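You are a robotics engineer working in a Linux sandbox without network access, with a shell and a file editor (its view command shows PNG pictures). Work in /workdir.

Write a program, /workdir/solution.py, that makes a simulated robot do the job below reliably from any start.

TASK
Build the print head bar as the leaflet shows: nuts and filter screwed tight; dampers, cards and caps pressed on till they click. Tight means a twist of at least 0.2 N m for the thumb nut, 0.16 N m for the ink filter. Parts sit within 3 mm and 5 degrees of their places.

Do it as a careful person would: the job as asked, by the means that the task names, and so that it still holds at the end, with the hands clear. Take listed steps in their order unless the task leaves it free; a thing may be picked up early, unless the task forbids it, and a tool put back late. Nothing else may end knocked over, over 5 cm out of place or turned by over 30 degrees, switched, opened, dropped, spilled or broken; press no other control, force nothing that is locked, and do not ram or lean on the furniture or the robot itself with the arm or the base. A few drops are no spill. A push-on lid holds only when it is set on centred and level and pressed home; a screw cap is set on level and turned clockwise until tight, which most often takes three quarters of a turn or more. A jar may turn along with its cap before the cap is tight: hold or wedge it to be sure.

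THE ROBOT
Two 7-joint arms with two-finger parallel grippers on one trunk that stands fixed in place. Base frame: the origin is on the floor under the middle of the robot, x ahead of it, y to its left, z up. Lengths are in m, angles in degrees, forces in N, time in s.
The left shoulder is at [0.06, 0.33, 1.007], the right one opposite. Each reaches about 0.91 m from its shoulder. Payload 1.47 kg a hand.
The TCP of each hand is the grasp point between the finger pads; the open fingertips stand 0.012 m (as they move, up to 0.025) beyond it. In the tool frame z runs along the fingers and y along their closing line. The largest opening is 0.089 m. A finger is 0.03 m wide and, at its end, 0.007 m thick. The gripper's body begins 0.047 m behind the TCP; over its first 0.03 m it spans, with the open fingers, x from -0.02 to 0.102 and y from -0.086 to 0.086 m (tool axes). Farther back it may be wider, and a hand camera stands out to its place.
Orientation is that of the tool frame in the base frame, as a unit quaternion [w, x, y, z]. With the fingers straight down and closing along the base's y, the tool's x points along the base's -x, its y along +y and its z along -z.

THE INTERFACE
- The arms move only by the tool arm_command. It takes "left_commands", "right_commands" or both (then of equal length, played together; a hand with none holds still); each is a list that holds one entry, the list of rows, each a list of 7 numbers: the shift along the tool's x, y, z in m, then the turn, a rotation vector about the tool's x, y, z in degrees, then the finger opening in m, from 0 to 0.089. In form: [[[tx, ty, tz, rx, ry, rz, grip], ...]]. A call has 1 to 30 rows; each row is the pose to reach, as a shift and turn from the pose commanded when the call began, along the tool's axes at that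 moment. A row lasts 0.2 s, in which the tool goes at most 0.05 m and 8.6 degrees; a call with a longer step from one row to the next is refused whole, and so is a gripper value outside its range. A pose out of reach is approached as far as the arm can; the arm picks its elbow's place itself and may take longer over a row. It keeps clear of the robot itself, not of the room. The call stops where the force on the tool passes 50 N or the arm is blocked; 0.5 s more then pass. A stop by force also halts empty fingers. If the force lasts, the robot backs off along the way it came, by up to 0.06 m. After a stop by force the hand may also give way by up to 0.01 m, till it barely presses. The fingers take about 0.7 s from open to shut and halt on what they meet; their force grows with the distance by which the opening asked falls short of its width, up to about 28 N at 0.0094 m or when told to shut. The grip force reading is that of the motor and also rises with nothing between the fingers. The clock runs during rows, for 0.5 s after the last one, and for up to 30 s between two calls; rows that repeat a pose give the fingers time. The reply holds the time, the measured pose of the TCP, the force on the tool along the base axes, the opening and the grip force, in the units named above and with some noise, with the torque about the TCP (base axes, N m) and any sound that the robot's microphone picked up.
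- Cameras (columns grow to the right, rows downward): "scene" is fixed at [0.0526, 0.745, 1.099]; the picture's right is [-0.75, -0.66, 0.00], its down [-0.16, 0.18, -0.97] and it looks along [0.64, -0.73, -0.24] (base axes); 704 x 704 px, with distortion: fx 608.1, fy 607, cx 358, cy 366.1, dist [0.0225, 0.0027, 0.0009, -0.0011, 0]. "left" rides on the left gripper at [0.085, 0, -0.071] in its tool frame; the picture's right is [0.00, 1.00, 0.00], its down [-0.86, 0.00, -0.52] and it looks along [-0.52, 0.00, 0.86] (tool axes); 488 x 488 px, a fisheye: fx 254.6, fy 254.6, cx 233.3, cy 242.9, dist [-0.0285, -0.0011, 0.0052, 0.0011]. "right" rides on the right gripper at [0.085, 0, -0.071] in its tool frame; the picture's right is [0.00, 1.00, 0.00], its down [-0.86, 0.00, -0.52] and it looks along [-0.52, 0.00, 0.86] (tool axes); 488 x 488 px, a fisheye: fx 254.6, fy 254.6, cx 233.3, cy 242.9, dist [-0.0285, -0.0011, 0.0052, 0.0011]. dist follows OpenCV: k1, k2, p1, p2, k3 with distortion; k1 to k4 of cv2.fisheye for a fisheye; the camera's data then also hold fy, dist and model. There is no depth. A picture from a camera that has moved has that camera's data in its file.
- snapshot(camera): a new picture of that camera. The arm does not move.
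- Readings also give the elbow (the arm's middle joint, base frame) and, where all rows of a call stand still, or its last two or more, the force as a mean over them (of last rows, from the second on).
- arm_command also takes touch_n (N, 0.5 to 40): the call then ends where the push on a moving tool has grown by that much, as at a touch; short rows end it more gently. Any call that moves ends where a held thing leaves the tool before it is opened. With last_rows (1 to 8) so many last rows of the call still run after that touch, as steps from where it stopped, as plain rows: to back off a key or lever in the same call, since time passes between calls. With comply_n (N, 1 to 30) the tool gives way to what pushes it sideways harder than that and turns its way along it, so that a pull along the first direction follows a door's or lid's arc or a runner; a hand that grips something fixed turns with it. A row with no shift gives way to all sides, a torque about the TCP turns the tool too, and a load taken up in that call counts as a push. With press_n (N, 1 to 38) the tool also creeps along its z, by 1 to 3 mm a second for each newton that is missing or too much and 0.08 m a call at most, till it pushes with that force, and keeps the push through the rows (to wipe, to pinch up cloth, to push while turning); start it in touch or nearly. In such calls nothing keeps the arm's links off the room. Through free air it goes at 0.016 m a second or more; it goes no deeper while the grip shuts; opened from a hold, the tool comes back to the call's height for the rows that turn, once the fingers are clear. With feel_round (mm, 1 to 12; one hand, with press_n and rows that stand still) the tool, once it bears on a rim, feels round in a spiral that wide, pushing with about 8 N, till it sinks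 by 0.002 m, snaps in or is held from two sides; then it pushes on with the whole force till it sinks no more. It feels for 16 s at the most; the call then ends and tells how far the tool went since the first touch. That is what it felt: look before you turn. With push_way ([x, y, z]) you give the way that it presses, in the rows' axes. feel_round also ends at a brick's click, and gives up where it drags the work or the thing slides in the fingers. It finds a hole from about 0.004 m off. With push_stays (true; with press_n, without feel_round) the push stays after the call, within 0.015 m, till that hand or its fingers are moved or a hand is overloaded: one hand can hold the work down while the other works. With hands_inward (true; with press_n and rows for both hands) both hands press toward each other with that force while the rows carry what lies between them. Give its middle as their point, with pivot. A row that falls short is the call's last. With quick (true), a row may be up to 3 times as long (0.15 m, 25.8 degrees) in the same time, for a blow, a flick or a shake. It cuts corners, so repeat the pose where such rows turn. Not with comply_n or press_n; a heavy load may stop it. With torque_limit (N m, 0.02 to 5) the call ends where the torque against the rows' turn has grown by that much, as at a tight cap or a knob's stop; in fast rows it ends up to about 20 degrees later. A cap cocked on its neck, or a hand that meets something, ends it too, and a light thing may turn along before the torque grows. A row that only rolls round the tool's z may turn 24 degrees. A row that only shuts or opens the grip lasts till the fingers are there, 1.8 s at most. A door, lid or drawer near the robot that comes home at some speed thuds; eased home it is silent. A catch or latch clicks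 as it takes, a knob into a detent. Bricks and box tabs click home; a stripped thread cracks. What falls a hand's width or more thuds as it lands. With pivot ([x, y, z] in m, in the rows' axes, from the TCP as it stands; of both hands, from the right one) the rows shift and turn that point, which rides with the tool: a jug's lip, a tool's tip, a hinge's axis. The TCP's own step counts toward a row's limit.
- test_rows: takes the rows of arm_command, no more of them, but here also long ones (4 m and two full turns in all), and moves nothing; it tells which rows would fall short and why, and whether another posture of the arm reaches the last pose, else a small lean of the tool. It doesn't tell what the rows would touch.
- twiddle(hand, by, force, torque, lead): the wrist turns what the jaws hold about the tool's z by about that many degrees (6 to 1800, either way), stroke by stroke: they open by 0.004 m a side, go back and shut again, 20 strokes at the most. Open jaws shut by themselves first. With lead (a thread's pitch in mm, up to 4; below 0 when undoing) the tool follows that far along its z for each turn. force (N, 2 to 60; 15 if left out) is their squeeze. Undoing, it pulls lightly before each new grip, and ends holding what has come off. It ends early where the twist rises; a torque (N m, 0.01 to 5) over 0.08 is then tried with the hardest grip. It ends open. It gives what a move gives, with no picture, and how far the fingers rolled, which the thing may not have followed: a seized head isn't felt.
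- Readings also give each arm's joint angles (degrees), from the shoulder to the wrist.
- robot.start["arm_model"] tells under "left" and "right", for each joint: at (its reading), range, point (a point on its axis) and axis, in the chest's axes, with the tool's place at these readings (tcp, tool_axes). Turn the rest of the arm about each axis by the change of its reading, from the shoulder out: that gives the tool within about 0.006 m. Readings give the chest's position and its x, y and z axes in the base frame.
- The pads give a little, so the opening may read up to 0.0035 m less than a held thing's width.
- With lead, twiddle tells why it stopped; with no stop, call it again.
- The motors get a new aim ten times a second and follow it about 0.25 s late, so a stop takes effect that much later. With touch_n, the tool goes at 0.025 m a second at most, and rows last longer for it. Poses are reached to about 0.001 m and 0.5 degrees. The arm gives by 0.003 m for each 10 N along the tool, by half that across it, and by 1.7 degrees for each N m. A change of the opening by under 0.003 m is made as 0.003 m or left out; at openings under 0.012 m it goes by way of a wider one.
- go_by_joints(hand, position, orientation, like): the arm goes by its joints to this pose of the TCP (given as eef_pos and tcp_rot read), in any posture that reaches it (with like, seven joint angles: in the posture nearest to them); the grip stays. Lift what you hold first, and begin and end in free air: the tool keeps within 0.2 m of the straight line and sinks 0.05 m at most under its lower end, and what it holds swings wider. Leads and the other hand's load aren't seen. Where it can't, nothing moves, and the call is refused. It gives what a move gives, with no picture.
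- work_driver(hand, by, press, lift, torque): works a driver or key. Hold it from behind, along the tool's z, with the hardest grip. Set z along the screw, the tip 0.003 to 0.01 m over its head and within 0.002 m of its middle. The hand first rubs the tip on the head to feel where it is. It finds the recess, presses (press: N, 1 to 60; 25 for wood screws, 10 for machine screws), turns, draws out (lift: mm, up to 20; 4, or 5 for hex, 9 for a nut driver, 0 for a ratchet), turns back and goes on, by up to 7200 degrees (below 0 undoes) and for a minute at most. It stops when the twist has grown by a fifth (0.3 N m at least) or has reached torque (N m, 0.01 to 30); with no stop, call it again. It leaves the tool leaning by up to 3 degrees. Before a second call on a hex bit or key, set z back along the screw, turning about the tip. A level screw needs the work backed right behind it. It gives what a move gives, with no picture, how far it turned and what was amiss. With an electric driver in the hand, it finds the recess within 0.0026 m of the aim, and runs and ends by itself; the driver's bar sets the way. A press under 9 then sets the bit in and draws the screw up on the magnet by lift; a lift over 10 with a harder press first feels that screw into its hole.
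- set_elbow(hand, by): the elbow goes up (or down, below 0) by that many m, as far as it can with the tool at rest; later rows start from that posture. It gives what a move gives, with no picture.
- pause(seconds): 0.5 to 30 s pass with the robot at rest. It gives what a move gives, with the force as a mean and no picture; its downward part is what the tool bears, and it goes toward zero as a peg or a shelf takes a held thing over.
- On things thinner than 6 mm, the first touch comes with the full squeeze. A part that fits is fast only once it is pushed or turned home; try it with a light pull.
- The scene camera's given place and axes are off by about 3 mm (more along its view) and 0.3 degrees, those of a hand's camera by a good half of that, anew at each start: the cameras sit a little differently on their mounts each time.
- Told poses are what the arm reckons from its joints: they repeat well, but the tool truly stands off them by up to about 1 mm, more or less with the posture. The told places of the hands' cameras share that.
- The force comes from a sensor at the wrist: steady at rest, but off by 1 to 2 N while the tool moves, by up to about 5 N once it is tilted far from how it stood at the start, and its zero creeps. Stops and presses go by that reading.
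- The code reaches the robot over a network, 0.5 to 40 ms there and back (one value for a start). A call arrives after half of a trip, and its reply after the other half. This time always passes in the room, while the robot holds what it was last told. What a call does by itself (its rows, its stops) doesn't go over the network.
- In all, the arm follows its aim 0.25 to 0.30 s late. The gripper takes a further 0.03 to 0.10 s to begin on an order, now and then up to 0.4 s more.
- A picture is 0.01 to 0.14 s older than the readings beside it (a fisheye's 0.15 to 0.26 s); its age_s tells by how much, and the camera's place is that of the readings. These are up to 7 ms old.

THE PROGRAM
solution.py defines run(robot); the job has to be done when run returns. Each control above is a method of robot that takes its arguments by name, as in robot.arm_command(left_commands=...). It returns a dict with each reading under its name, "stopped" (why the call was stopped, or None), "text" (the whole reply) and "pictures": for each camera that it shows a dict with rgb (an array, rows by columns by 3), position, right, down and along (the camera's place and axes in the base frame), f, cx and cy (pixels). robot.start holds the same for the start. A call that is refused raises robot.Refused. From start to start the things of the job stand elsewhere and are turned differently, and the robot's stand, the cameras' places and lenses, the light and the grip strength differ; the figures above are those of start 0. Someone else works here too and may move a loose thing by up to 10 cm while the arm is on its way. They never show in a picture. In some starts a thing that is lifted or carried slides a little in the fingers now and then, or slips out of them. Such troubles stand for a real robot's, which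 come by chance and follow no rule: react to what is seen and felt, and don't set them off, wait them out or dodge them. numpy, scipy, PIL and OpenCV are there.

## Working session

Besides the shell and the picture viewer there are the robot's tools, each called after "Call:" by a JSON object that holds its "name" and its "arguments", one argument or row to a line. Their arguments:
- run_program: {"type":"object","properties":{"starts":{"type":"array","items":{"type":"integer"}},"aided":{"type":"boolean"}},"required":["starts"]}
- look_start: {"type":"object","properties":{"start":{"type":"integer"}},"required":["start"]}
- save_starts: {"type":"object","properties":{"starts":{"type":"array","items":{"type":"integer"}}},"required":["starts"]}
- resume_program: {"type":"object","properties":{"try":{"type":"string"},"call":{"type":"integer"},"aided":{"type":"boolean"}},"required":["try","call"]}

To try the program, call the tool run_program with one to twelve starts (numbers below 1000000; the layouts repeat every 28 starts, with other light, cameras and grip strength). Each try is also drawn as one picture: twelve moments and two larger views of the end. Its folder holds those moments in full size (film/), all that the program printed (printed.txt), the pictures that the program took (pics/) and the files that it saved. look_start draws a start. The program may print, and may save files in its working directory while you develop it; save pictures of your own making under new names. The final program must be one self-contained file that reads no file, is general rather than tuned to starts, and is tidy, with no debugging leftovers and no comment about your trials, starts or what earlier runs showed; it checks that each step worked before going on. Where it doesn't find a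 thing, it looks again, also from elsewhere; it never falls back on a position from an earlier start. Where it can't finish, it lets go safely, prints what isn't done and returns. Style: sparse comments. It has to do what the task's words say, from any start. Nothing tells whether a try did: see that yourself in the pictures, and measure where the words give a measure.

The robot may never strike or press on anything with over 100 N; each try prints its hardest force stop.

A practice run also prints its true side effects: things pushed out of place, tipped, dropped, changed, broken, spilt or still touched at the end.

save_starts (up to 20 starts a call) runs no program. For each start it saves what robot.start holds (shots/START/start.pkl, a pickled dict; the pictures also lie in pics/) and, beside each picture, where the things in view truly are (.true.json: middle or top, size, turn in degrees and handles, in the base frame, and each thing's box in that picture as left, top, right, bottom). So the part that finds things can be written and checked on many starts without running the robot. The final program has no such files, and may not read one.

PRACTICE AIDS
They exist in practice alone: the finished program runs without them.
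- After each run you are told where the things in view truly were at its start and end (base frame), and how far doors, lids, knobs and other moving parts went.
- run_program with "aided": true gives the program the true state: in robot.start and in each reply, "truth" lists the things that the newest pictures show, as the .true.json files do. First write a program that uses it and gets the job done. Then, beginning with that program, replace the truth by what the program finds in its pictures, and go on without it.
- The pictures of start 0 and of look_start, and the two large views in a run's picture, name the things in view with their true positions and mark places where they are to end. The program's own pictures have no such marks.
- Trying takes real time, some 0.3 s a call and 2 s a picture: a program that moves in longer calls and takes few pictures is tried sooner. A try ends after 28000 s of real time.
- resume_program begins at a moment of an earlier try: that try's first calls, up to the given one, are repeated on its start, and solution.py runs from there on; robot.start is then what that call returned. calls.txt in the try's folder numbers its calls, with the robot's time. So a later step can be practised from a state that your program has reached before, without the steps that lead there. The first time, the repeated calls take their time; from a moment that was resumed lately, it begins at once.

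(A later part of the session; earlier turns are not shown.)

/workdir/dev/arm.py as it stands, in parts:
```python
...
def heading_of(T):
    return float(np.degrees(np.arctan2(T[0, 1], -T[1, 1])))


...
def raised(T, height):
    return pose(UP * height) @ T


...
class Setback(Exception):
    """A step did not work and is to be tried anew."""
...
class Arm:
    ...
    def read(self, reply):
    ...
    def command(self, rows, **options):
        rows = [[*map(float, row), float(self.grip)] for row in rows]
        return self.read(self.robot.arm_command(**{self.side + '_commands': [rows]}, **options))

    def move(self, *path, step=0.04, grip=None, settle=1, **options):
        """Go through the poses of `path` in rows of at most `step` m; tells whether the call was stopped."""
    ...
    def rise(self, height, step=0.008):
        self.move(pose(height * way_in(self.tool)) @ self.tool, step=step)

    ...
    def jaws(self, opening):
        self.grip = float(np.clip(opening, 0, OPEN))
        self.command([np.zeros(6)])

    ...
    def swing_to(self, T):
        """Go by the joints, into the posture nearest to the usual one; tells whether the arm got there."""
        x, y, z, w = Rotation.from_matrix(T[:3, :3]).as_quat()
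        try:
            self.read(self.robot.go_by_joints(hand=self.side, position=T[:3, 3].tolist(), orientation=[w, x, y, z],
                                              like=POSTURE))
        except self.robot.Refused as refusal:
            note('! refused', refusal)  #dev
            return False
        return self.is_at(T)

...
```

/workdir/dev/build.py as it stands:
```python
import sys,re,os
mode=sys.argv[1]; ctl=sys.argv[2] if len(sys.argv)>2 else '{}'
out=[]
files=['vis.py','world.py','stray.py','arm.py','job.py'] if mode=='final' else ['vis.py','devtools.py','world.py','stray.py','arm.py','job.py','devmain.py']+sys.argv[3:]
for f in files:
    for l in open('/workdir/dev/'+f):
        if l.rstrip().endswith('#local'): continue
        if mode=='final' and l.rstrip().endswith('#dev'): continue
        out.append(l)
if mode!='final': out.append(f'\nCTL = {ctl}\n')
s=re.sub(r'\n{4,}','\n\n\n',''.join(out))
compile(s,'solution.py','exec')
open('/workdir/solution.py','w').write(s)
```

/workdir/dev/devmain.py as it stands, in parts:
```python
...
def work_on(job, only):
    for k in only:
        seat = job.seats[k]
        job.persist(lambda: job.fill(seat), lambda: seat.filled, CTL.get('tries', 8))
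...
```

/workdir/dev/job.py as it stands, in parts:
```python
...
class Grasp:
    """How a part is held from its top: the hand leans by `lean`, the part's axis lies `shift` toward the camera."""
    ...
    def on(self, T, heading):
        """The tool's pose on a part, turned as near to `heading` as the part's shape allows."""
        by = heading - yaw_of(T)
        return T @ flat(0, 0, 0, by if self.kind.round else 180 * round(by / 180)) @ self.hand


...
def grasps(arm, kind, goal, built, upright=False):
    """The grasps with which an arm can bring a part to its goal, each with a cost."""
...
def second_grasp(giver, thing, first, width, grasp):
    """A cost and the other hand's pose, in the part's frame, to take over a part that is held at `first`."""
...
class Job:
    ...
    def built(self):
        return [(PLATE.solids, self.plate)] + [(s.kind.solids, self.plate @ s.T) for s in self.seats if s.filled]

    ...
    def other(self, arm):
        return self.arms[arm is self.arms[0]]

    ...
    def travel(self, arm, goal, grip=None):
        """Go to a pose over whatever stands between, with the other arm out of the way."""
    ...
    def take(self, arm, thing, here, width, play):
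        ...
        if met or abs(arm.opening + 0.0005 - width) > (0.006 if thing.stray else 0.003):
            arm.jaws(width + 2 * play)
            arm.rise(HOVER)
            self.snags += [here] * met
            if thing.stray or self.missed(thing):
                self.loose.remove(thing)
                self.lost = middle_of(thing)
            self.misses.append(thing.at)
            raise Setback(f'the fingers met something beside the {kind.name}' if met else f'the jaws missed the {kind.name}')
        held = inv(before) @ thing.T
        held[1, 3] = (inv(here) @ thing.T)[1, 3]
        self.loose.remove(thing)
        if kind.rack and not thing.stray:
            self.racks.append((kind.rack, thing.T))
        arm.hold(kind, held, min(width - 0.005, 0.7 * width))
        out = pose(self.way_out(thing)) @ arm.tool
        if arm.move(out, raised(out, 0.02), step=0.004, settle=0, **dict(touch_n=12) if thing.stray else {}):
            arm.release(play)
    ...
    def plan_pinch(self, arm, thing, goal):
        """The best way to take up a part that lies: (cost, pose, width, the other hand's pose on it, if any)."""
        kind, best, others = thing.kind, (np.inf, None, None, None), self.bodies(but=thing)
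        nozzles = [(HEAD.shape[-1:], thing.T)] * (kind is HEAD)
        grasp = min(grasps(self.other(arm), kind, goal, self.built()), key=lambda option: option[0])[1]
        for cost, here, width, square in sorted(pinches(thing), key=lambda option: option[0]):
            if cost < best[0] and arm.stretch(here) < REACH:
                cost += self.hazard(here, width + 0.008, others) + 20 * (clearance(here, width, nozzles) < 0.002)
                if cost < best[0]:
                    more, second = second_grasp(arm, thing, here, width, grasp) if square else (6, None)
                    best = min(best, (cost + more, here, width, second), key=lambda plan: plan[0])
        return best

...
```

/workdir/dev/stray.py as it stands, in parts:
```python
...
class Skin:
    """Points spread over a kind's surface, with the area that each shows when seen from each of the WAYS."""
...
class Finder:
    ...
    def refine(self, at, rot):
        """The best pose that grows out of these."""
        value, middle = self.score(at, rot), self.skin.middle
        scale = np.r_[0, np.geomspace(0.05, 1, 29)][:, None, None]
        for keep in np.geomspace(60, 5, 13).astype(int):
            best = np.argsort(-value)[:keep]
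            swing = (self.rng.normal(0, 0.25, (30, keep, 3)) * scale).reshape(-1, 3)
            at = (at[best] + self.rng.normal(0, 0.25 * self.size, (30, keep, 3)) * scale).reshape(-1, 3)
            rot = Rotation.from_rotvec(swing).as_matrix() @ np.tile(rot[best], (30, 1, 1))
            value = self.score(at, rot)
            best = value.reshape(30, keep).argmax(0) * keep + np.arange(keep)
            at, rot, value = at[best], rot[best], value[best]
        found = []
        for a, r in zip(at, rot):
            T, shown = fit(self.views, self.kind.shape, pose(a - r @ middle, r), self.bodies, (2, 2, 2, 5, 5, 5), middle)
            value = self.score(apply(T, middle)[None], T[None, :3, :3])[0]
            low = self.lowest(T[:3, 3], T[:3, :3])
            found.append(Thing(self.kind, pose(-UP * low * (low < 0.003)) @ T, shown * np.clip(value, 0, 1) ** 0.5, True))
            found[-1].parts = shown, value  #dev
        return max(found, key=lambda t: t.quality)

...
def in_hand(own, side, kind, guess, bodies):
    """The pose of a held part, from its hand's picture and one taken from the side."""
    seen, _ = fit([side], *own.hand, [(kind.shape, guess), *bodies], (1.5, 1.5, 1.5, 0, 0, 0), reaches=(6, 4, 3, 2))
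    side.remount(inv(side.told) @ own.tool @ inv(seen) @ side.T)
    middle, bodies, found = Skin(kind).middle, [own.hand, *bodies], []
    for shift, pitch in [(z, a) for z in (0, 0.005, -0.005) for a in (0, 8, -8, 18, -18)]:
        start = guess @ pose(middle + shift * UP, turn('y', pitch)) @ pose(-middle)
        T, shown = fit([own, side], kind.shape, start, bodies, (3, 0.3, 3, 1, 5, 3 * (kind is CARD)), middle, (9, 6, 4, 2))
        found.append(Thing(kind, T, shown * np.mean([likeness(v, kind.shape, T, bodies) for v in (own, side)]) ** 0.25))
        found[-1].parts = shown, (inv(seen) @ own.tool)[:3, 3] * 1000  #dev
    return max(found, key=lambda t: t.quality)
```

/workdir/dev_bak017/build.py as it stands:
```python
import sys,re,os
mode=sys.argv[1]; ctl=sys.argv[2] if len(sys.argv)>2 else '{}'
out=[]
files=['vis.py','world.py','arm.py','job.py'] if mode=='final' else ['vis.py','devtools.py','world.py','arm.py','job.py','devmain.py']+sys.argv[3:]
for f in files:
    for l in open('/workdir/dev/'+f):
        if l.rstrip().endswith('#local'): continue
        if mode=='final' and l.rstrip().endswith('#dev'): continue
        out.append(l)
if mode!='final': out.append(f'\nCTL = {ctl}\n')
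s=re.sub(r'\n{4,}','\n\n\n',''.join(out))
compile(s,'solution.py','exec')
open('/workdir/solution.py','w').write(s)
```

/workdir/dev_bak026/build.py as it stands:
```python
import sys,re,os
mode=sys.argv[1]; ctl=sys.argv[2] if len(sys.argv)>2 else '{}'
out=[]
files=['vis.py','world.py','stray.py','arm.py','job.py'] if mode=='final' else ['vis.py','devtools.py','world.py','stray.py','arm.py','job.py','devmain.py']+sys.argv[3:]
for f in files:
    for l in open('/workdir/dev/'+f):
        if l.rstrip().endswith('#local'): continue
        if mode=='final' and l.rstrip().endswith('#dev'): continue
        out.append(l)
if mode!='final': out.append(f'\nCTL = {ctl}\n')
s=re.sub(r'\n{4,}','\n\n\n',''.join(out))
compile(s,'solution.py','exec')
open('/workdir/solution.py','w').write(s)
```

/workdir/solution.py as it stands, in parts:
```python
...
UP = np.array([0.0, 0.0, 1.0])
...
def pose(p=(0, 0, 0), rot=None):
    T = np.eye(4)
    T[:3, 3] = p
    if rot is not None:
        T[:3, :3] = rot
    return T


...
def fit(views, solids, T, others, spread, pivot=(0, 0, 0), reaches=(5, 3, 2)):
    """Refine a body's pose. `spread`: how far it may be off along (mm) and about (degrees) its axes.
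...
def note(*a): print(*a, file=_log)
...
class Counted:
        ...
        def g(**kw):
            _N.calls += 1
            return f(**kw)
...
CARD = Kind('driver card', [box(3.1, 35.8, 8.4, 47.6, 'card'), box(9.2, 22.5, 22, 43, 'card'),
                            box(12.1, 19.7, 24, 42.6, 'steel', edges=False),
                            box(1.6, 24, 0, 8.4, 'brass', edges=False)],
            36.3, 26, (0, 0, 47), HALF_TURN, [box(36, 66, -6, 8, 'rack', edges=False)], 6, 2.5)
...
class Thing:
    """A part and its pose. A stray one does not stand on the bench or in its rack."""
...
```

View /workdir/v/m.png

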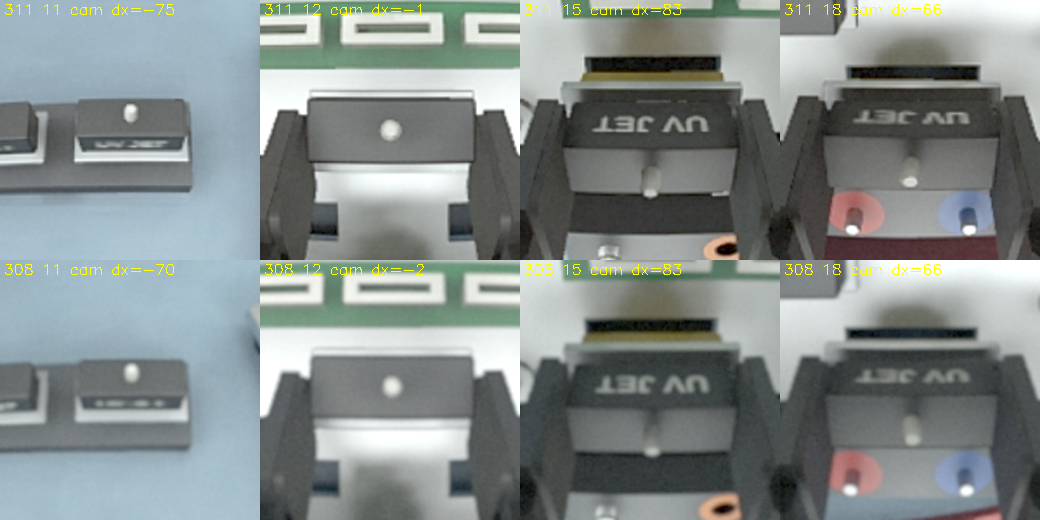

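```bash
cd /workdir/dev
cat ../runs/029_start*/log.txt | grep -o 'sound[^|]*' | sort | uniq -c | sort -rn | head; cat ../runs/029_start*/log.txt | grep 'rose to the torque' | head -2 | cut -c150-520
python3 - <<'E'
import re
s=open('arm.py').read()
s=s.replace("""        except self.robot.Refused as refusal:
            note('! refused', refusal)  #dev
""","""        except self.robot.Refused:
            note('! refused')  #dev
""")
open('arm.py','w').write(s)
s=open('job.py').read()
s=s.replace("""        grasp = min(grasps(self.other(arm), kind, goal, self.built()), key=lambda option: option[0])[1]
""","""        _, grasp = min(grasps(self.other(arm), kind, goal, self.built()), key=lambda g: g[0], default=(0, None))
""")
s=s.replace("second_grasp(arm, thing, here, width, grasp) if square else (6, None)","second_grasp(arm, thing, here, width, grasp) if square and grasp else (6, None)")
s=s.replace("""            raise Setback(f'the fingers met something beside the {kind.name}' if met else f'the jaws missed the {kind.name}')
""","""            raise Setback(f'the jaws {"met something beside" if met else "missed"} the {kind.name}')
""")
open('job.py','w').write(s)
E
python3 build.py final; awk 'length>120{print FILENAME": "FNR": "length}' ../solution.py; wc -l ../solution.py; python3 -m pyflakes ../solution.py 2>&1 | head; grep -n '#' ../solution.py | grep -v -- '-----'
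```

```text
 to the torque asked for fingers rolled: 183.0 | strokes: 4 | stopped: the twist at the wrist rose to the torque asked for
the torque asked for fingers rolled: 246.0 | strokes: 5 | stopped: the twist at the wrist rose to the torque asked for
../solution.py: 699: 121
../solution.py: 702: 122
../solution.py: 732: 123
1592 ../solution.py
python3.13: No module named pyflakes
229:        # the colour mix that tells the two sides apart best, whatever their shading
632:        if kind is DAMPER and steel.any():  # its white is a shade warmer than the deck
916:    elif kind is CARD:  # the back of a finger has to pass the next card
955:        # what each pad meets, for every mm cell in which the middle of the fingertips may be
```

```bash
cd /workdir/dev; cat ../runs/029_start*/log.txt | grep -oiE '(hear|snap|crack|thud|click)[a-z :]*' | sort | uniq -c | sort -rn | head -8
python3 - <<'E'
s=open('stray.py').read()
s=s.replace("""            T, shown = fit(self.views, self.kind.shape, pose(a - r @ middle, r), self.bodies, (2, 2, 2, 5, 5, 5), middle)
""","""            T = pose(a - r @ middle, r)
            T, shown = fit(self.views, self.kind.shape, T, self.bodies, (2, 2, 2, 5, 5, 5), middle)
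""")
s=s.replace("""            found.append(Thing(self.kind, pose(-UP * low * (low < 0.003)) @ T, shown * np.clip(value, 0, 1) ** 0.5, True))
""","""            T = pose(-UP * low * (low < 0.003)) @ T
            found.append(Thing(self.kind, T, shown * np.clip(value, 0, 1) ** 0.5, True))
""")
s=s.replace("""    middle, bodies, found = Skin(kind).middle, [own.hand, *bodies], []
""","""    middle, bodies, found = Skin(kind).middle, [own.hand, *bodies], []
    spread = 3, 0.3, 3, 1, 5, 3 * (kind is CARD)
""")
s=s.replace("start, bodies, (3, 0.3, 3, 1, 5, 3 * (kind is CARD)), middle, (9, 6, 4, 2))","start, bodies, spread, middle, (9, 6, 4, 2))")
open('stray.py','w').write(s)
E
python3 build.py final; awk 'length>120{print FILENAME": "FNR": "length}' ../solution.py
python3 build.py dev "dict(hook='drop_test',tries=8,limit=1500,groups=[([0,1,2,3,4],[0,1,2,3,4]),([0,1,2,3,4],[0,1,2,3,4]),(list(range(9)),[4,5,6,7,8]),([11,12,15,17,18,19],[11,12,15,17,18,19])])" hkd.py
```

```text
    120 heard: snap
      1 heard: thud 
```

Call:
{"name": "run_program", "arguments": {
  "starts": [400,401,402,403,404,405,406,407]
}}

```text
start 400: the program ran to its end; ended at 965 s after 527 calls; force stops 0; side effects: none; picture: runs/030_start400/film.png
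truly, at the start (base frame, m): print head middle [0.765, 0.412, 0.768], turned -90.0 degrees; print head middle [0.765, 0.346, 0.768], turned -90.0 degrees; print head middle [0.764, 0.28, 0.768], turned -90.0 degrees; print head middle [0.764, 0.214, 0.768], turned -90.0 degrees; clamp bridge middle [0.527, -0.004, 0.757], turned -88.0 degrees; ink heater middle [0.58, -0.216, 0.768], turned -102.0 degrees; level sensor middle [0.569, -0.271, 0.766], turned -102.0 degrees; ink damper middle [0.664, 0.393, 0.752], turned -78.0 degrees; ink damper middle [0.564, 0.24, 0.752], turned -95.0 degrees; ink damper middle [0.696, 0.269, 0.752], turned -126.0 degrees; ink damper middle [0.709, 0.232, 0.752], turned -95.0 degrees; thumb nut middle [0.562, 0.348, 0.755], turned -99.0 degrees; thumb nut middle [0.542, 0.292, 0.755], turned -77.0 degrees; driver card middle [0.756, -0.251, 0.77], turned -104.0 degrees; driver card middle [0.744, -0.297, 0.77], turned -104.0 degrees; driver card middle [0.733, -0.344, 0.77], turned -104.0 degrees
truly, at the end (base frame, m): print head middle [0.672, 0.022, 0.776], turned -90.0 degrees; print head middle [0.672, -0.066, 0.776], turned 90.0 degrees; print head middle [0.707, 0.066, 0.776], turned -90.0 degrees; print head middle [0.708, -0.022, 0.776], turned -90.0 degrees; clamp bridge middle [0.69, 0.0, 0.789], turned 90.0 degrees; ink heater middle [0.58, -0.216, 0.768], turned -102.0 degrees; level sensor middle [0.569, -0.271, 0.766], turned -102.0 degrees; ink damper middle [0.664, 0.393, 0.752], turned -78.0 degrees; ink damper middle [0.564, 0.24, 0.752], turned -95.0 degrees; ink damper middle [0.696, 0.281, 0.752], turned -136.0 degrees; ink damper middle [0.693, 0.264, 0.752], turned -54.0 degrees; thumb nut middle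 [0.562, 0.348, 0.755], turned -99.0 degrees; thumb nut middle [0.542, 0.292, 0.755], turned -77.0 degrees; driver card middle [0.756, -0.251, 0.77], turned -104.0 degrees; driver card middle [0.744, -0.297, 0.77], turned -104.0 degrees; driver card middle [0.733, -0.344, 0.77], turned -104.0 degrees
Setback: the print head slipped out of the fingers
Setback: the print head slipped out of the fingers
Setback: the jaws met something beside the print head
Setback: the jaws met something beside the print head
Setback: the print head slipped out of the fingers
Setback: the print head slipped out of the fingers
Setback: the print head slipped out of the fingers
Setback: the clamp bridge slipped out of the fingers
Setback: the jaws met something beside the clamp bridge
unfilled [5, 6, 7, 8, 9, 10, 11, 12, 13, 14, 15, 16, 17, 18, 19]

start 401: the program ran to its end; ended at 746 s after 408 calls; force stops 0; side effects: none; picture: runs/030_start401/film.png
truly, at the start (base frame, m): print head middle [0.715, 0.433, 0.768], turned -73.0 degrees; print head middle [0.733, 0.369, 0.768], turned -73.0 degrees; print head middle [0.752, 0.306, 0.768], turned -73.0 degrees; print head middle [0.771, 0.243, 0.768], turned -73.0 degrees; clamp bridge middle [0.549, 0.09, 0.757], turned -92.0 degrees; ink heater middle [0.568, -0.174, 0.768], turned -81.0 degrees; level sensor middle [0.576, -0.23, 0.766], turned -81.0 degrees; ink damper middle [0.559, 0.32, 0.752], turned -83.0 degrees; ink damper middle [0.633, 0.371, 0.752], turned -96.0 degrees; ink damper middle [0.628, 0.272, 0.752], turned -78.0 degrees; ink damper middle [0.583, 0.251, 0.752], turned -115.0 degrees; thumb nut middle [0.583, 0.371, 0.755], turned -121.0 degrees; thumb nut middle [0.638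, 0.176, 0.755], turned -70.0 degrees; driver card middle [0.765, -0.219, 0.77], turned -69.0 degrees; driver card middle [0.782, -0.263, 0.77], turned -69.0 degrees; driver card middle [0.799, -0.308, 0.77], turned -69.0 degrees
truly, at the end (base frame, m): print head middle [0.673, 0.022, 0.776], turned -89.0 degrees; print head middle [0.673, -0.067, 0.776], turned -90.0 degrees; print head middle [0.708, 0.065, 0.776], turned -90.0 degrees; print head middle [0.708, -0.022, 0.776], turned 89.0 degrees; clamp bridge middle [0.691, 0.0, 0.789], turned 90.0 degrees; level sensor middle [0.576, -0.23, 0.766], turned -81.0 degrees; ink damper middle [0.559, 0.32, 0.752], turned -83.0 degrees; ink damper middle [0.633, 0.371, 0.752], turned -96.0 degrees; ink damper middle [0.628, 0.272, 0.752], turned -78.0 degrees; ink damper middle [0.583, 0.251, 0.752], turned -115.0 degrees; thumb nut middle [0.583, 0.371, 0.755], turned -121.0 degrees; thumb nut middle [0.638, 0.176, 0.755], turned -70.0 degrees; driver card middle [0.765, -0.219, 0.77], turned -69.0 degrees; driver card middle [0.782, -0.263, 0.77], turned -69.0 degrees; driver card middle [0.799, -0.308, 0.77], turned -69.0 degrees; driver card middle [0.816, -0.353, 0.77], turned -69.0 degrees
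Setback: the print head slipped out of the fingers
Setback: the print head slipped out of the fingers
Setback: the print head slipped out of the fingers
Setback: the print head slipped out of the fingers
Setback: the clamp bridge slipped out of the fingers
unfilled [5, 6, 7, 8, 9, 10, 11, 12, 13, 14, 15, 16, 17, 18, 19]

start 402: the program ran to its end; ended at 1377 s after 634 calls; force stops 0; side effects: none; picture: runs/030_start402/film.png
truly, at the start (base frame, m): print head middle [0.758, 0.392, 0.768], turned -76.0 degrees; print head middle [0.774, 0.328, 0.768], turned -76.0 degrees; print head middle [0.791, 0.264, 0.768], turned -76.0 degrees; print head middle [0.807, 0.2, 0.768], turned -76.0 degrees; clamp bridge middle [0.531, 0.006, 0.757], turned -88.0 degrees; ink heater middle [0.529, -0.272, 0.768], turned -64.0 degrees; level sensor middle [0.553, -0.323, 0.766], turned -64.0 degrees; ink damper middle [0.566, 0.374, 0.752], turned -58.0 degrees; ink damper middle [0.536, 0.264, 0.752], turned -74.0 degrees; ink damper middle [0.691, 0.175, 0.752], turned -96.0 degrees; ink damper middle [0.599, 0.226, 0.752], turned -55.0 degrees; thumb nut middle [0.691, 0.247, 0.755], turned -74.0 degrees; thumb nut middle [0.587, 0.314, 0.755], turned -85.0 degrees; driver card middle [0.789, -0.207, 0.77], turned -100.0 degrees; driver card middle [0.781, -0.255, 0.77], turned -100.0 degrees; driver card middle [0.773, -0.302, 0.77], turned -100.0 degrees
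truly, at the end (base frame, m): print head middle [0.672, 0.021, 0.776], turned -90.0 degrees; print head middle [0.672, -0.067, 0.776], turned -90.0 degrees; print head middle [0.707, 0.065, 0.776], turned -90.0 degrees; print head middle [0.707, -0.022, 0.776], turned -90.0 degrees; clamp bridge middle [0.69, 0.0, 0.789], turned -90.0 degrees; ink heater middle [0.529, -0.272, 0.768], turned -64.0 degrees; level sensor middle [0.553, -0.323, 0.766], turned -64.0 degrees; ink damper middle [0.566, 0.374, 0.752], turned -58.0 degrees; ink damper middle [0.536, 0.264, 0.752], turned -74.0 degrees; ink damper middle [0.707, 0.065, 0.805], turned 70.0 degrees; ink damper middle [0.707, -0.022, 0.805], turned -156.0 degrees; thumb nut middle [0.69, 0.118, 0.795], turned 3.0 degrees; thumb nut middle [0.689, -0.118, 0.795], turned -93.0 degrees; driver card middle [0.789, -0.207, 0.77], turned -100.0 degrees; driver card middle [0.781, -0.255, 0.77], turned -100.0 degrees; driver card middle [0.773, -0.302, 0.77], turned -100.0 degrees
Setback: the clamp bridge slipped out of the fingers
Setback: the thumb nut slipped out of the fingers
Setback: the jaws missed the thumb nut
Setback: the thumb nut slipped out of the fingers
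Setback: the ink damper slipped out of the fingers
Setback: the ink damper slipped out of the fingers
unfilled [9, 10, 11, 12, 13, 14, 15, 16, 17, 18, 19]

start 403: the program ran to its end; ended at 934 s after 499 calls; force stops 0; side effects: none; picture: runs/030_start403/film.png
truly, at the start (base frame, m): print head middle [0.715, 0.437, 0.768], turned -83.0 degrees; print head middle [0.723, 0.371, 0.768], turned -83.0 degrees; print head middle [0.731, 0.306, 0.768], turned -83.0 degrees; print head middle [0.739, 0.24, 0.768], turned -83.0 degrees; clamp bridge middle [0.539, 0.09, 0.757], turned -80.0 degrees; ink heater middle [0.53, -0.277, 0.768], turned -71.0 degrees; level sensor middle [0.548, -0.33, 0.766], turned -71.0 degrees; ink damper middle [0.558, 0.402, 0.752], turned -126.0 degrees; ink damper middle [0.636, 0.334, 0.752], turned -111.0 degrees; ink damper middle [0.628, 0.162, 0.752], turned -59.0 degrees; ink damper middle [0.661, 0.202, 0.752], turned -71.0 degrees; thumb nut middle [0.567, 0.342, 0.755], turned -75.0 degrees; thumb nut middle [0.568, 0.271, 0.755], turned -94.0 degrees; driver card middle [0.804, -0.245, 0.77], turned -101.0 degrees; driver card middle [0.794, -0.292, 0.77], turned -101.0 degrees; driver card middle [0.785, -0.34, 0.77], turned -101.0 degrees
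truly, at the end (base frame, m): print head middle [0.715, 0.437, 0.768], turned -83.0 degrees; print head middle [0.723, 0.371, 0.768], turned -83.0 degrees; print head middle [0.731, 0.306, 0.768], turned -83.0 degrees; print head middle [0.739, 0.24, 0.768], turned -83.0 degrees; clamp bridge middle [0.539, 0.09, 0.757], turned -80.0 degrees; ink heater middle [0.632, 0.035, 0.79], turned -86.0 degrees; level sensor middle [0.632, -0.005, 0.788], turned 82.0 degrees; ink damper middle [0.558, 0.402, 0.752], turned -126.0 degrees; ink damper middle [0.636, 0.334, 0.752], turned -111.0 degrees; ink damper middle [0.628, 0.162, 0.752], turned -59.0 degrees; ink damper middle [0.661, 0.202, 0.752], turned -71.0 degrees; thumb nut middle [0.567, 0.342, 0.755], turned -75.0 degrees; thumb nut middle [0.568, 0.271, 0.755], turned -94.0 degrees; driver card middle [0.743, 0.066, 0.795], turned 90.0 degrees; driver card middle [0.743, 0.022, 0.795], turned 90.0 degrees; driver card middle [0.785, -0.34, 0.77], turned -101.0 degrees
Setback: the driver card slipped out of the fingers
Setback: the driver card slipped out of the fingers
Setback: the blue cap slipped out of the fingers
Setback: the level sensor slipped out of the fingers
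Setback: the ink heater slipped out of the fingers
Setback: the ink filter slipped out of the fingers
unfilled [0, 1, 2, 3, 4, 5, 6, 7, 8, 9, 10, 13, 14, 16]

start 404: the program ran to its end; ended at 1708 s after 955 calls; force stops 0; side effects: hb bridge on the floor; picture: runs/030_start404/film.png
truly, at the start (base frame, m): print head middle [0.7, 0.395, 0.768], turned -88.0 degrees; print head middle [0.702, 0.329, 0.768], turned -88.0 degrees; print head middle [0.705, 0.263, 0.768], turned -88.0 degrees; print head middle [0.707, 0.197, 0.768], turned -88.0 degrees; clamp bridge middle [0.558, 0.094, 0.757], turned -100.0 degrees; ink heater middle [0.543, -0.269, 0.768], turned -97.0 degrees; level sensor middle [0.537, -0.325, 0.766], turned -97.0 degrees; ink damper middle [0.611, 0.426, 0.752], turned -108.0 degrees; ink damper middle [0.638, 0.372, 0.752], turned -87.0 degrees; ink damper middle [0.643, 0.171, 0.752], turned -77.0 degrees; ink damper middle [0.615, 0.208, 0.752], turned -94.0 degrees; thumb nut middle [0.591, 0.337, 0.755], turned -75.0 degrees; thumb nut middle [0.564, 0.283, 0.755], turned -66.0 degrees; driver card middle [0.714, -0.232, 0.77], turned -93.0 degrees; driver card middle [0.712, -0.28, 0.77], turned -93.0 degrees; driver card middle [0.71, -0.328, 0.77], turned -93.0 degrees
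truly, at the end (base frame, m): print head middle [0.673, 0.021, 0.776], turned 90.0 degrees; print head middle [0.672, -0.066, 0.776], turned -90.0 degrees; print head middle [0.708, 0.066, 0.776], turned -90.0 degrees; print head middle [0.708, -0.023, 0.776], turned -91.0 degrees; ink heater middle [0.543, -0.269, 0.768], turned -97.0 degrees; level sensor middle [0.537, -0.325, 0.766], turned -97.0 degrees; ink damper middle [0.611, 0.426, 0.752], turned -108.0 degrees; ink damper middle [0.638, 0.372, 0.752], turned -87.0 degrees; ink damper middle [0.608, 0.156, 0.748], turned -45.0 degrees; ink damper middle [0.6, 0.192, 0.752], turned 100.0 degrees; thumb nut middle [0.591, 0.337, 0.755], turned -75.0 degrees; thumb nut middle [0.564, 0.283, 0.755], turned -66.0 degrees; driver card middle [0.714, -0.232, 0.77], turned -93.0 degrees; driver card middle [0.712, -0.28, 0.77], turned -93.0 degrees; driver card middle [0.71, -0.328, 0.77], turned -93.0 degrees; driver card middle [0.707, -0.376, 0.77], turned -93.0 degrees
Setback: the print head slipped out of the fingers
Setback: the print head slipped out of the fingers
Setback: the print head slipped out of the fingers
Setback: the print head slipped out of the fingers
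Setback: the jaws missed the print head
Setback: the jaws missed the print head
Setback: the clamp bridge slipped out of the fingers
Setback: no clamp bridge is in sight
Setback: no clamp bridge is in sight
Setback: no clamp bridge is in sight
Setback: no clamp bridge is in sight
unfilled [4, 5, 6, 7, 8, 9, 10, 11, 12, 13, 14, 15, 16, 17, 18, 19]

start 405: the program ran to its end; ended at 748 s after 412 calls; force stops 0; side effects: none; picture: runs/030_start405/film.png
truly, at the start (base frame, m): print head middle [0.741, 0.43, 0.768], turned -98.0 degrees; print head middle [0.731, 0.364, 0.768], turned -98.0 degrees; print head middle [0.721, 0.299, 0.768], turned -98.0 degrees; print head middle [0.712, 0.234, 0.768], turned -98.0 degrees; clamp bridge middle [0.549, 0.063, 0.757], turned -87.0 degrees; ink heater middle [0.555, -0.3, 0.768], turned -105.0 degrees; level sensor middle [0.54, -0.354, 0.766], turned -105.0 degrees; ink damper middle [0.645, 0.372, 0.752], turned -59.0 degrees; ink damper middle [0.596, 0.326, 0.752], turned -62.0 degrees; ink damper middle [0.714, 0.169, 0.752], turned -61.0 degrees; ink damper middle [0.629, 0.169, 0.752], turned -84.0 degrees; thumb nut middle [0.537, 0.36, 0.755], turned -115.0 degrees; thumb nut middle [0.558, 0.242, 0.755], turned -99.0 degrees; driver card middle [0.716, -0.2, 0.77], turned -68.0 degrees; driver card middle [0.734, -0.245, 0.77], turned -68.0 degrees; driver card middle [0.752, -0.289, 0.77], turned -68.0 degrees
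truly, at the end (base frame, m): print head middle [0.672, 0.021, 0.776], turned -91.0 degrees; print head middle [0.673, -0.067, 0.776], turned -90.0 degrees; print head middle [0.708, 0.066, 0.776], turned -90.0 degrees; print head middle [0.707, -0.023, 0.776], turned 90.0 degrees; clamp bridge middle [0.69, -0.001, 0.789], turned 90.0 degrees; ink heater middle [0.555, -0.3, 0.768], turned -105.0 degrees; level sensor middle [0.54, -0.354, 0.766], turned -105.0 degrees; ink damper middle [0.645, 0.372, 0.752], turned -59.0 degrees; ink damper middle [0.596, 0.326, 0.752], turned -62.0 degrees; ink damper middle [0.714, 0.169, 0.752], turned -61.0 degrees; ink damper middle [0.629, 0.169, 0.752], turned -84.0 degrees; thumb nut middle [0.537, 0.36, 0.755], turned -115.0 degrees; thumb nut middle [0.558, 0.242, 0.755], turned -99.0 degrees; driver card middle [0.716, -0.2, 0.77], turned -68.0 degrees; driver card middle [0.734, -0.245, 0.77], turned -68.0 degrees; driver card middle [0.752, -0.289, 0.77], turned -68.0 degrees
Setback: the print head slipped out of the fingers
Setback: the print head slipped out of the fingers
Setback: the print head slipped out of the fingers
Setback: the print head slipped out of the fingers
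Setback: the clamp bridge slipped out of the fingers
unfilled [5, 6, 7, 8, 9, 10, 11, 12, 13, 14, 15, 16, 17, 18, 19]

start 406: the program ran to its end; ended at 1424 s after 617 calls; force stops 0; side effects: none; picture: runs/030_start406/film.png
truly, at the start (base frame, m): print head middle [0.768, 0.428, 0.768], turned -89.0 degrees; print head middle [0.769, 0.362, 0.768], turned -89.0 degrees; print head middle [0.77, 0.296, 0.768], turned -89.0 degrees; print head middle [0.772, 0.23, 0.768], turned -89.0 degrees; clamp bridge middle [0.53, 0.059, 0.757], turned -81.0 degrees; ink heater middle [0.565, -0.236, 0.768], turned -80.0 degrees; level sensor middle [0.575, -0.291, 0.766], turned -80.0 degrees; ink damper middle [0.701, 0.437, 0.752], turned -64.0 degrees; ink damper middle [0.628, 0.344, 0.752], turned -65.0 degrees; ink damper middle [0.653, 0.264, 0.752], turned -93.0 degrees; ink damper middle [0.682, 0.193, 0.752], turned -100.0 degrees; thumb nut middle [0.534, 0.314, 0.755], turned -123.0 degrees; thumb nut middle [0.539, 0.249, 0.755], turned -97.0 degrees; driver card middle [0.734, -0.19, 0.77], turned -62.0 degrees; driver card middle [0.757, -0.232, 0.77], turned -62.0 degrees; driver card middle [0.779, -0.275, 0.77], turned -62.0 degrees
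truly, at the end (base frame, m): print head middle [0.672, 0.021, 0.776], turned -90.0 degrees; print head middle [0.672, -0.066, 0.776], turned -90.0 degrees; print head middle [0.707, 0.066, 0.776], turned -90.0 degrees; print head middle [0.707, -0.022, 0.776], turned -90.0 degrees; clamp bridge middle [0.689, 0.0, 0.789], turned 90.0 degrees; ink heater middle [0.565, -0.236, 0.768], turned -80.0 degrees; level sensor middle [0.575, -0.291, 0.766], turned -80.0 degrees; ink damper middle [0.701, 0.437, 0.752], turned -64.0 degrees; ink damper middle [0.628, 0.344, 0.752], turned -65.0 degrees; ink damper middle [0.707, 0.066, 0.805], turned -157.0 degrees; ink damper middle [0.707, -0.022, 0.805], turned 14.0 degrees; thumb nut middle [0.689, -0.118, 0.795], turned 61.0 degrees; thumb nut middle [0.69, 0.118, 0.795], turned -136.0 degrees; driver card middle [0.734, -0.19, 0.77], turned -62.0 degrees; driver card middle [0.757, -0.232, 0.77], turned -62.0 degrees; driver card middle [0.779, -0.275, 0.77], turned -62.0 degrees
Setback: the clamp bridge slipped out of the fingers
Setback: the thumb nut slipped out of the fingers
Setback: the thumb nut slipped out of the fingers
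Setback: the ink damper slipped out of the fingers
Setback: the ink damper slipped out of the fingers
unfilled [9, 10, 11, 12, 13, 14, 15, 16, 17, 18, 19]

start 407: the program ran to its end; ended at 979 s after 529 calls; force stops 0; side effects: none; picture: runs/030_start407/film.png
truly, at the start (base frame, m): print head middle [0.791, 0.366, 0.768], turned -116.0 degrees; print head middle [0.762, 0.306, 0.768], turned -116.0 degrees; print head middle [0.733, 0.247, 0.768], turned -116.0 degrees; print head middle [0.705, 0.187, 0.768], turned -116.0 degrees; clamp bridge middle [0.58, 0.037, 0.757], turned -92.0 degrees; ink heater middle [0.539, -0.227, 0.768], turned -81.0 degrees; level sensor middle [0.548, -0.282, 0.766], turned -81.0 degrees; ink damper middle [0.537, 0.352, 0.752], turned -60.0 degrees; ink damper middle [0.629, 0.354, 0.752], turned -70.0 degrees; ink damper middle [0.595, 0.192, 0.752], turned -114.0 degrees; ink damper middle [0.547, 0.236, 0.752], turned -100.0 degrees; thumb nut middle [0.575, 0.303, 0.755], turned -119.0 degrees; thumb nut middle [0.513, 0.193, 0.755], turned -90.0 degrees; driver card middle [0.777, -0.22, 0.77], turned -104.0 degrees; driver card middle [0.765, -0.267, 0.77], turned -104.0 degrees; driver card middle [0.754, -0.313, 0.77], turned -104.0 degrees
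truly, at the end (base frame, m): print head middle [0.791, 0.366, 0.768], turned -116.0 degrees; print head middle [0.762, 0.306, 0.768], turned -116.0 degrees; print head middle [0.733, 0.247, 0.768], turned -116.0 degrees; print head middle [0.705, 0.187, 0.768], turned -116.0 degrees; clamp bridge middle [0.58, 0.037, 0.757], turned -92.0 degrees; ink heater middle [0.632, 0.035, 0.79], turned 79.0 degrees; level sensor middle [0.632, -0.005, 0.788], turned 11.0 degrees; ink damper middle [0.537, 0.352, 0.752], turned -60.0 degrees; ink damper middle [0.629, 0.354, 0.752], turned -70.0 degrees; ink damper middle [0.595, 0.192, 0.752], turned -114.0 degrees; ink damper middle [0.547, 0.236, 0.752], turned -100.0 degrees; thumb nut middle [0.575, 0.303, 0.755], turned -119.0 degrees; thumb nut middle [0.513, 0.193, 0.755], turned -90.0 degrees; driver card middle [0.743, 0.066, 0.795], turned 90.0 degrees; driver card middle [0.743, 0.022, 0.795], turned -90.0 degrees; driver card middle [0.754, -0.313, 0.77], turned -104.0 degrees
Setback: the driver card slipped out of the fingers
Setback: the driver card met something on its way down
Setback: the jaws missed the driver card
Setback: the driver card slipped out of the fingers
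Setback: the blue cap slipped out of the fingers
Setback: the level sensor slipped out of the fingers
Setback: the ink heater slipped out of the fingers
Setback: the ink filter slipped out of the fingers
unfilled [0, 1, 2, 3, 4, 5, 6, 7, 8, 9, 10, 13, 14, 16]
```

```bash
cd /workdir/dev; python3 sm.py 030_start404 3 4 | cut -c1-420 | head -8;  python3 sm.py 030_start400 1 4 | cut -c1-380; python3 sm.py 030_start407 11 11 | cut -c1-330
```

```text
# 030_start404
 3 head c319 P0.0/0/0 {DROP f=0.5 at [687 198 835]} <head slipped out fingers c331>
 3 head c331 {S75 [660 204 758] [-0.9 -0.1 -0.2] q0.75} {S78 [659 204 760] [-0.9 -0.1 -0.3] q0.80} {pinch 2.73 w0.052 T tilt 4.1 11} <jaws missed head c355>
 3 head c355 {S81 [668 164 759] [-0.9 -0.1 -0.2] q0.71} {pinch 5.63 w0.052 T tilt 6.3 7} <jaws missed head c371>
 3 head c371 {wound [108.2, 13.0, -85.4, 140.1, 8.4, 16.3, 18.1]} {S84 [669 192 757] [-0.9 -0.0 -0.2] q0.77} {pinch 0.28 w0.052 T tilt 3.0 3} {insp [-1.1 0.0 -2.8] [-0 6.7 0] 0.65} 4.4 r=4.4
 4 brid c426 P0.2/10/0 {DROP f=0.3 at [610 58 834]} <bridge slipped out fingers c439>
 4 brid c439 {S95 [630 -40 748] [0.1 -0.0 0.9] q0.00} {S98 [672 -24 754] [-0.9 -0.3 -0.0] q0.00} {S101 [653 -12 752] [-0.9 0.0 -0.1] q0.00} {S104 [471 -316 811] [-0.9 -0.0 0.2] q0.00} {S107 [732 -292 845] [0.1 0.8 -0.5] q0.00} {S110 [628 91 847] [-0.7 -0.6 0.0] q0.00} {S113 [739 89 853] [-0.1 0.7 -0.6] q0.00} {S116 [634 -458 819] [0.5 -0.3 0.7] q0.00} {S119 [736 -456 823] [-0.9 -0.3 0.0] q0.00} {S122 [640 274 830] [-
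 4 brid c565 {S134 [625 -49 752] [1 -0.0 0.0] q0.00} {S137 [750 -261 819] [-0.3 -0.6 0.6] q0.00} {S140 [635 -18 751] [1 0.0 0.0] q0.00} {S143 [471 -231 829] [0.6 0.3 -0.6] q0.00} {S146 [671 -23 755] [-0.9 -0.3 -0.0] q0.00} {S149 [755 -459 821] [0.7 0.6 -0.2] q0.00} {S152 [728 117 846] [-0.0 -0.7 0.6] q0.00} {S155 [708 -359 825] [0.3 -0.6 0.7] q0.00} {S158 [658 113 842] [0.1 -0.5 0.7] q0.00} {S161 [707 -305 834] [-0.1
# 030_start400
 1 head c108 P2.2/5/0 {DROP f=0.5 at [732 156 836]} <head slipped out fingers c127>
 1 head c127 {S27 [679 223 757] [0.9 0.2 -0.2] q0.81} {S30 [679 224 756] [0.9 0.2 -0.2] q0.88} {pinch 1.17 w0.052 T tilt 2.5 15} <jaws met something beside head c150>
 1 head c150 {S33 [679 224 756] [0.9 0.2 -0.1] q0.89} {pinch 3.1 w0.052 T tilt 49.0 15} <jaws met something beside head c165>
 1 head c165 {S36 [679 224 757] [0.9 0.2 -0.2] q0.87} {pinch 4.08 w0.052 T tilt 31.2 15} <head slipped out fingers c187>
 1 head c187 {S39 [641 270 757] [0.7 -0.6 -0.2] q0.94} {S42 [641 271 757] [0.7 -0.6 -0.2] q0.81} {pinch 0.81 w0.052 T tilt 1.8 -43} {insp [-0.6 -0.1 0.5] [-0.3 -0.6 0] 0.84} 12.7 1.1 r=1.1
 2 head c251 P2.93/10/0 {DROP f=0.9 at [680 -35 838]} <head slipped out fingers c264>
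 2 head c264 {S53 [679 34 770] [-0.7 -0.0 0.6] q0.57} {S56 [679 35 770] [-0.7 -0.1 0.6] q0.64} {pinch 6.5 w0.052 F tilt 8.1 3}
 2 head c294 {S59 [567 180 757] [-0.9 0.0 -0.2] q0.82} {pinch 0.24 w0.052 T tilt 2.1 -1} {insp [-1.1 0.1 0.9] [-0 1.8 0] 0.64} 12.5 0.4 r=0.4
 3 head c350 P0.2/5/0 <head slipped out fingers c360>
 3 head c360 {S70 [868 437 758] [-0.8 -0.4 -0.2] q0.85} {S73 [870 436 756] [-0.9 -0.3 -0.1] q0.93} {pinch 1.7 w0.052 T tilt 25.2 23} {insp [-2.1 0.0 0.6] [0 2.9 -0] 0.69} 1.2 r=1.2
 4 brid c421 P0.2/10/0 {DROP f=0.3 at [578 -3 835]} <bridge slipped out fingers c433>
 4 brid c433 {S84 [566 -2 748] [-1 -0.0 -0.0] q0.97} {S87 [566 -2 748] [-1 -0.0 0] q0.98} {pinch 1.1 w0.034 T tilt 0.2 93} <jaws met something beside bridge c456>
 4 brid c456 {S90 [573 93 748] [-1 -0.0 0.0] q0.94} {S93 [573 95 748] [-1 -0.0 -0.0] q1.00} {pinch 1.08 w0.034 T tilt 0.3 -87}
# 030_start407
11 card c36 P3.26/30/6 {DROP f=0.1 at [773 -178 835]} <card slipped out fingers c49>
11 card c49 {S12 [782 -133 746] [0.1 0.9 0] q0.97} {S15 [782 -133 746] [0.1 0.9 0] q0.98} {pinch 15.55 w0.049 F tilt 20.0 -15} <card met something on its way down c77>
11 card c77 {S18 [518 16 747] [-0.0 1 -0.0] q0.97} {pinch 1.19 w0.036 T tilt 1.5 -86} <jaws missed card c100>
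11 card c100 {S21 [527 83 746] [-0.0 1 0.0] q0.95} {S24 [527 83 747] [-0.0 1 -0.0] q0.98} {pinch 1.19 w0.036 T tilt 0.7 -87} {insp [-2.6 -0.0 0.5] [-0 1.6 0.5] 0.71} 5.5 snap12N r=-2.1
```

```bash
cd /workdir/dev; python3 sm.py 029 -a | grep -E '^( 5| 6|19) ' | grep tw | awk '{t=0;s="";for(i=1;i<=NF;i++){if($i~/^tw/){x=$i;gsub(/[a-zA-Z]/,"",x);t+=x}; if($i~/^[lr]=/)s=$i}; printf "%s:%s:%d ", $1,s,t} END{print ""}'; python3 sm.py 030 -a | grep -E '^( 5| 6|19) ' | grep tw | awk '{t=0;s="";for(i=1;i<=NF;i++){if($i~/^tw/){x=$i;gsub(/[a-zA-Z]/,"",x);t+=x}; if($i~/^[lr]=/)s=$i}; printf "%s:%s:%d ", $1,s,t} END{print ""}'
python3 - <<'E'
import glob,re,collections,numpy as np
D=collections.defaultdict(list);H=collections.defaultdict(list)
for f in sorted(glob.glob('/workdir/runs/029*/log.txt')):
    k=None;n=0
    for l in open(f):
        if l.startswith('===='): k=l.split()[-2]; n=0
        if l.startswith('hop'): n+=1
        if l.startswith('final height'): H[k].append(n)
        if l.startswith('seated'):
            w=[float(x) for x in re.findall(r'-?\d+\.\d*',l)]
            D[k].append((np.linalg.norm(w[:3]),w[-2],w[-1]))
for k,v in D.items():
    v=np.array(v); print(k,len(v),'off max %.1f'%v[:,0].max(),'shown min %.2f'%v[:,1].min(),'alike min %.2f'%v[:,2].min(),'hops mean %.1f max %d'%(np.mean(H[k]),max(H[k])))
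E
```

```text
5:l=7.0:2173 6:r=7.7:2196 19:l=4.9:1050 5:l=7.2:2172 6:r=7.8:2180 19:l=4.7:1048 5:l=8.3:2172 6:r=8.5:2182 19:l=5.8:1049 5:l=7.4:2172 6:r=7.3:2181 19:l=5.1:1048 5:l=7.9:2179 6:r=7.8:2192 19:l=5.7:1050 5:l=7.4:2172 6:r=8.2:2182 19:l=4.8:1049 5:l=7.6:2172 6:r=7.4:2181 19:l=5.0:1110 5:l=7.6:2173 6:r=7.1:2188 19:l=5.4:1050 5:l=8.1:2173 6:r=8.5:2183 19:l=5.8:1051 5:l=8.7:2173 6:r=7.8:2183 19:l=5.7:1061 5:l=8.3:2172 6:r=8.5:2386 19:l=6.0:1049 5:l=7.8:2172 6:r=7.7:2187 19:l=5.3:1048 
5:l=7.8:2201 6:r=8.1:2191 19:l=4.9:1050 5:l=7.3:2173 6:r=7.9:2164 19:l=5.1:1049 
head 48 off max 2.0 shown min 0.41 alike min 0.41 hops mean 1.1 max 3
bridge 12 off max 1.6 shown min 0.65 alike min 0.93 hops mean 1.8 max 7
nut 24 off max 0.9 shown min 0.80 alike min 0.86 hops mean 1.0 max 1
damper 48 off max 1.1 shown min 0.65 alike min 0.41 hops mean 1.1 max 2
card 48 off max 1.4 shown min 0.00 alike min 0.81 hops mean 1.3 max 10
cap 24 off max 0.7 shown min 0.80 alike min 0.89 hops mean 1.1 max 3
sensor 12 off max 0.7 shown min 0.89 alike min 0.91 hops mean 1.0 max 1
heater 12 off max 0.6 shown min 0.99 alike min 0.97 hops mean 1.2 max 3
filter 12 off max 1.5 shown min 0.85 alike min 0.98 hops mean 1.0 max 1
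```

```bash
cd /workdir/dev; python3 sm.py 029 -a | grep -E '^19 ' | cut -c1-120; grep -A14 'final height' ../runs/029_start300/log.txt | tail -15 | sed -E 's/ j=\[[^]]*\]//' | cut -c1-260 | head -7; python3 sm.py 029_start310 -a | grep -E '^ [56] ' | cut -c1-120
```

```text
19 filt c548 P0.0/0/0
19 filt c563 P0.0/0/0 4.9 l=4.9 tw1050T
19 filt c650 P0.0/0/0
19 filt c665 P0.0/0/0 4.7 l=4.7 tw1048T
19 filt c590 P0.0/0/0
19 filt c605 P0.0/0/0 5.8 l=5.8 tw1049T
19 filt c549 P0.45/0/0
19 filt c564 P0.0/0/0 5.1 l=5.1 tw1048T
19 filt c590 P0.0/0/0
19 filt c605 P0.0/0/0 5.7 l=5.7 tw1050T
19 filt c554 P0.0/0/0
19 filt c569 P0.0/0/0 4.8 l=4.8 tw1049T
19 filt c547 P0.0/0/0
19 filt c562 P0.0/0/0 5.0 l=5.0 tw1100 tw10T
19 filt c555 P0.0/0/0
19 filt c570 P0.0/0/0 5.4 l=5.4 tw1050T
19 filt c622 P0.0/0/0
19 filt c637 P0.0/0/0 5.8 l=5.8 tw1051T
19 filt c616 P0.0/0/0
19 filt c631 P0.0/0/0 5.7 l=5.7 tw1061T
19 filt c548 P0.0/0/0
19 filt c563 P0.0/0/0 6.0 l=6.0 tw1049T
19 filt c612 P0.0/0/0
19 filt c627 P0.0/0/0 5.3 l=5.3 tw1048T
    [552] picture 69
  scan: ink filter [ 578.5 -162.2] -0 q0.92
plan 0.0 0 0 [ 578.5 -162.2  782.5] yaw -180.0 tilt 0.0 0 0.47
--
final height 4.9
    [583] t=1210.8 l p=[631.7  84.  837.3] F=[-0.7  1.6  0.5] M=[-0.17, 0.04, -0.03] w=29.6 g=28.2  
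    [584] t=1280.8 l p=[631.5  83.5 834.6] F=[-0.4  1.2 -1.9] M=[-0.17, -0.04, -0.02] w=44.1 g=0.0 the twist at the wrist rose to the torque asked for fingers rolled: 1050.0 | strokes: 8 | stopped: the twist at the wrist rose to the torque asked for
 5 nut c141 P0.0/0/0 8.3 l=8.3 tw1090 tw900 tw182T
 6 nut c169 P0.0/0/0
 6 nut c183 P0.0/0/0 8.5 r=8.5 tw1050 tw900 tw436T
```

```bash
cd /workdir/dev; cat > hk3.py <<'E'
def torque_test(job, st):
    work_on(job, [19])
    for k, arm in ((19, job.arms[0]), (5, job.arms[0]), (6, job.arms[1])):
        seat = job.seats[k]; kind = seat.kind
        here = raised(Grasp(kind).on(job.plate @ seat.T, 0), 0.002)
        job.travel(arm, raised(here, 0.04), kind.width + 0.012)
        arm.move(here, step=0.003, touch_n=6)
        M = lambda: arm.read(job.robot.pause(seconds=0.5))[arm.side + '_wrist_torque'][2]
        free = M(); arm.jaws(0); out = []; h0 = heading_of(arm.tool)
        for d in [0] + [0.7] * 6 + [-0.7] * 16:
            arm.command([np.r_[0, 0, 0, 0, 0, d]] * 2)
            out.append(f'{heading_of(arm.tool) - h0:.1f}:{M() - free:.2f}')
            if d > 0 and abs(float(out[-1].split(':')[1])) > 0.5: pass
        note('!', kind.name, ' '.join(out))
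        arm.jaws(kind.width + 0.012); arm.rise(0.04)
    raise _Stop
E
python3 build.py dev "dict(resume=('029_start300',563),hook='torque_test')" hk3.py
```

```text
(no output)
```

Call:
{"name": "resume_program", "arguments": {
  "try": "029_start300",
  "call": 563
}}

```text
start 300: the program ran to its end; ended at 1460 s after 186 calls; force stops 0; side effects: none; picture: runs/031_start300/film.png
truly, at the start (base frame, m): print head middle [0.686, 0.396, 0.768], turned -84.0 degrees; print head middle [0.693, 0.33, 0.768], turned -84.0 degrees; print head middle [0.699, 0.265, 0.768], turned -84.0 degrees; print head middle [0.705, 0.199, 0.768], turned -84.0 degrees; clamp bridge middle [0.543, -0.006, 0.757], turned -91.0 degrees; ink heater middle [0.564, -0.236, 0.768], turned -75.0 degrees; level sensor middle [0.579, -0.29, 0.766], turned -75.0 degrees; ink damper middle [0.547, 0.402, 0.752], turned -108.0 degrees; ink damper middle [0.622, 0.367, 0.752], turned -76.0 degrees; ink damper middle [0.509, 0.272, 0.752], turned -73.0 degrees; ink damper middle [0.529, 0.155, 0.752], turned -85.0 degrees; thumb nut middle [0.518, 0.317, 0.755], turned -67.0 degrees; thumb nut middle [0.59, 0.179, 0.755], turned -79.0 degrees; driver card middle [0.723, -0.194, 0.77], turned -89.0 degrees; driver card middle [0.724, -0.242, 0.77], turned -89.0 degrees; driver card middle [0.724, -0.29, 0.77], turned -89.0 degrees
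truly, at the end (base frame, m): print head middle [0.672, 0.021, 0.776], turned -90.0 degrees; print head middle [0.672, -0.067, 0.776], turned -90.0 degrees; print head middle [0.707, 0.066, 0.776], turned -90.0 degrees; print head middle [0.707, -0.022, 0.776], turned -90.0 degrees; clamp bridge middle [0.69, -0.001, 0.789], turned -90.0 degrees; ink heater middle [0.631, 0.035, 0.79], turned -75.0 degrees; level sensor middle [0.632, -0.005, 0.788], turned -75.0 degrees; ink damper middle [0.672, 0.021, 0.805], turned -108.0 degrees; ink damper middle [0.672, -0.067, 0.805], turned -76.0 degrees; ink damper middle [0.707, 0.066, 0.805], turned -74.0 degrees; ink damper middle [0.707, -0.022, 0.805], turned -84.0 degrees; thumb nut middle [0.689, -0.118, 0.795], turned -88.0 degrees; thumb nut middle [0.689, 0.118, 0.795], turned -96.0 degrees; driver card middle [0.742, 0.066, 0.795], turned -90.0 degrees; driver card middle [0.742, 0.022, 0.795], turned -90.0 degrees; driver card middle [0.742, -0.022, 0.795], turned -90.0 degrees
unfilled []
```

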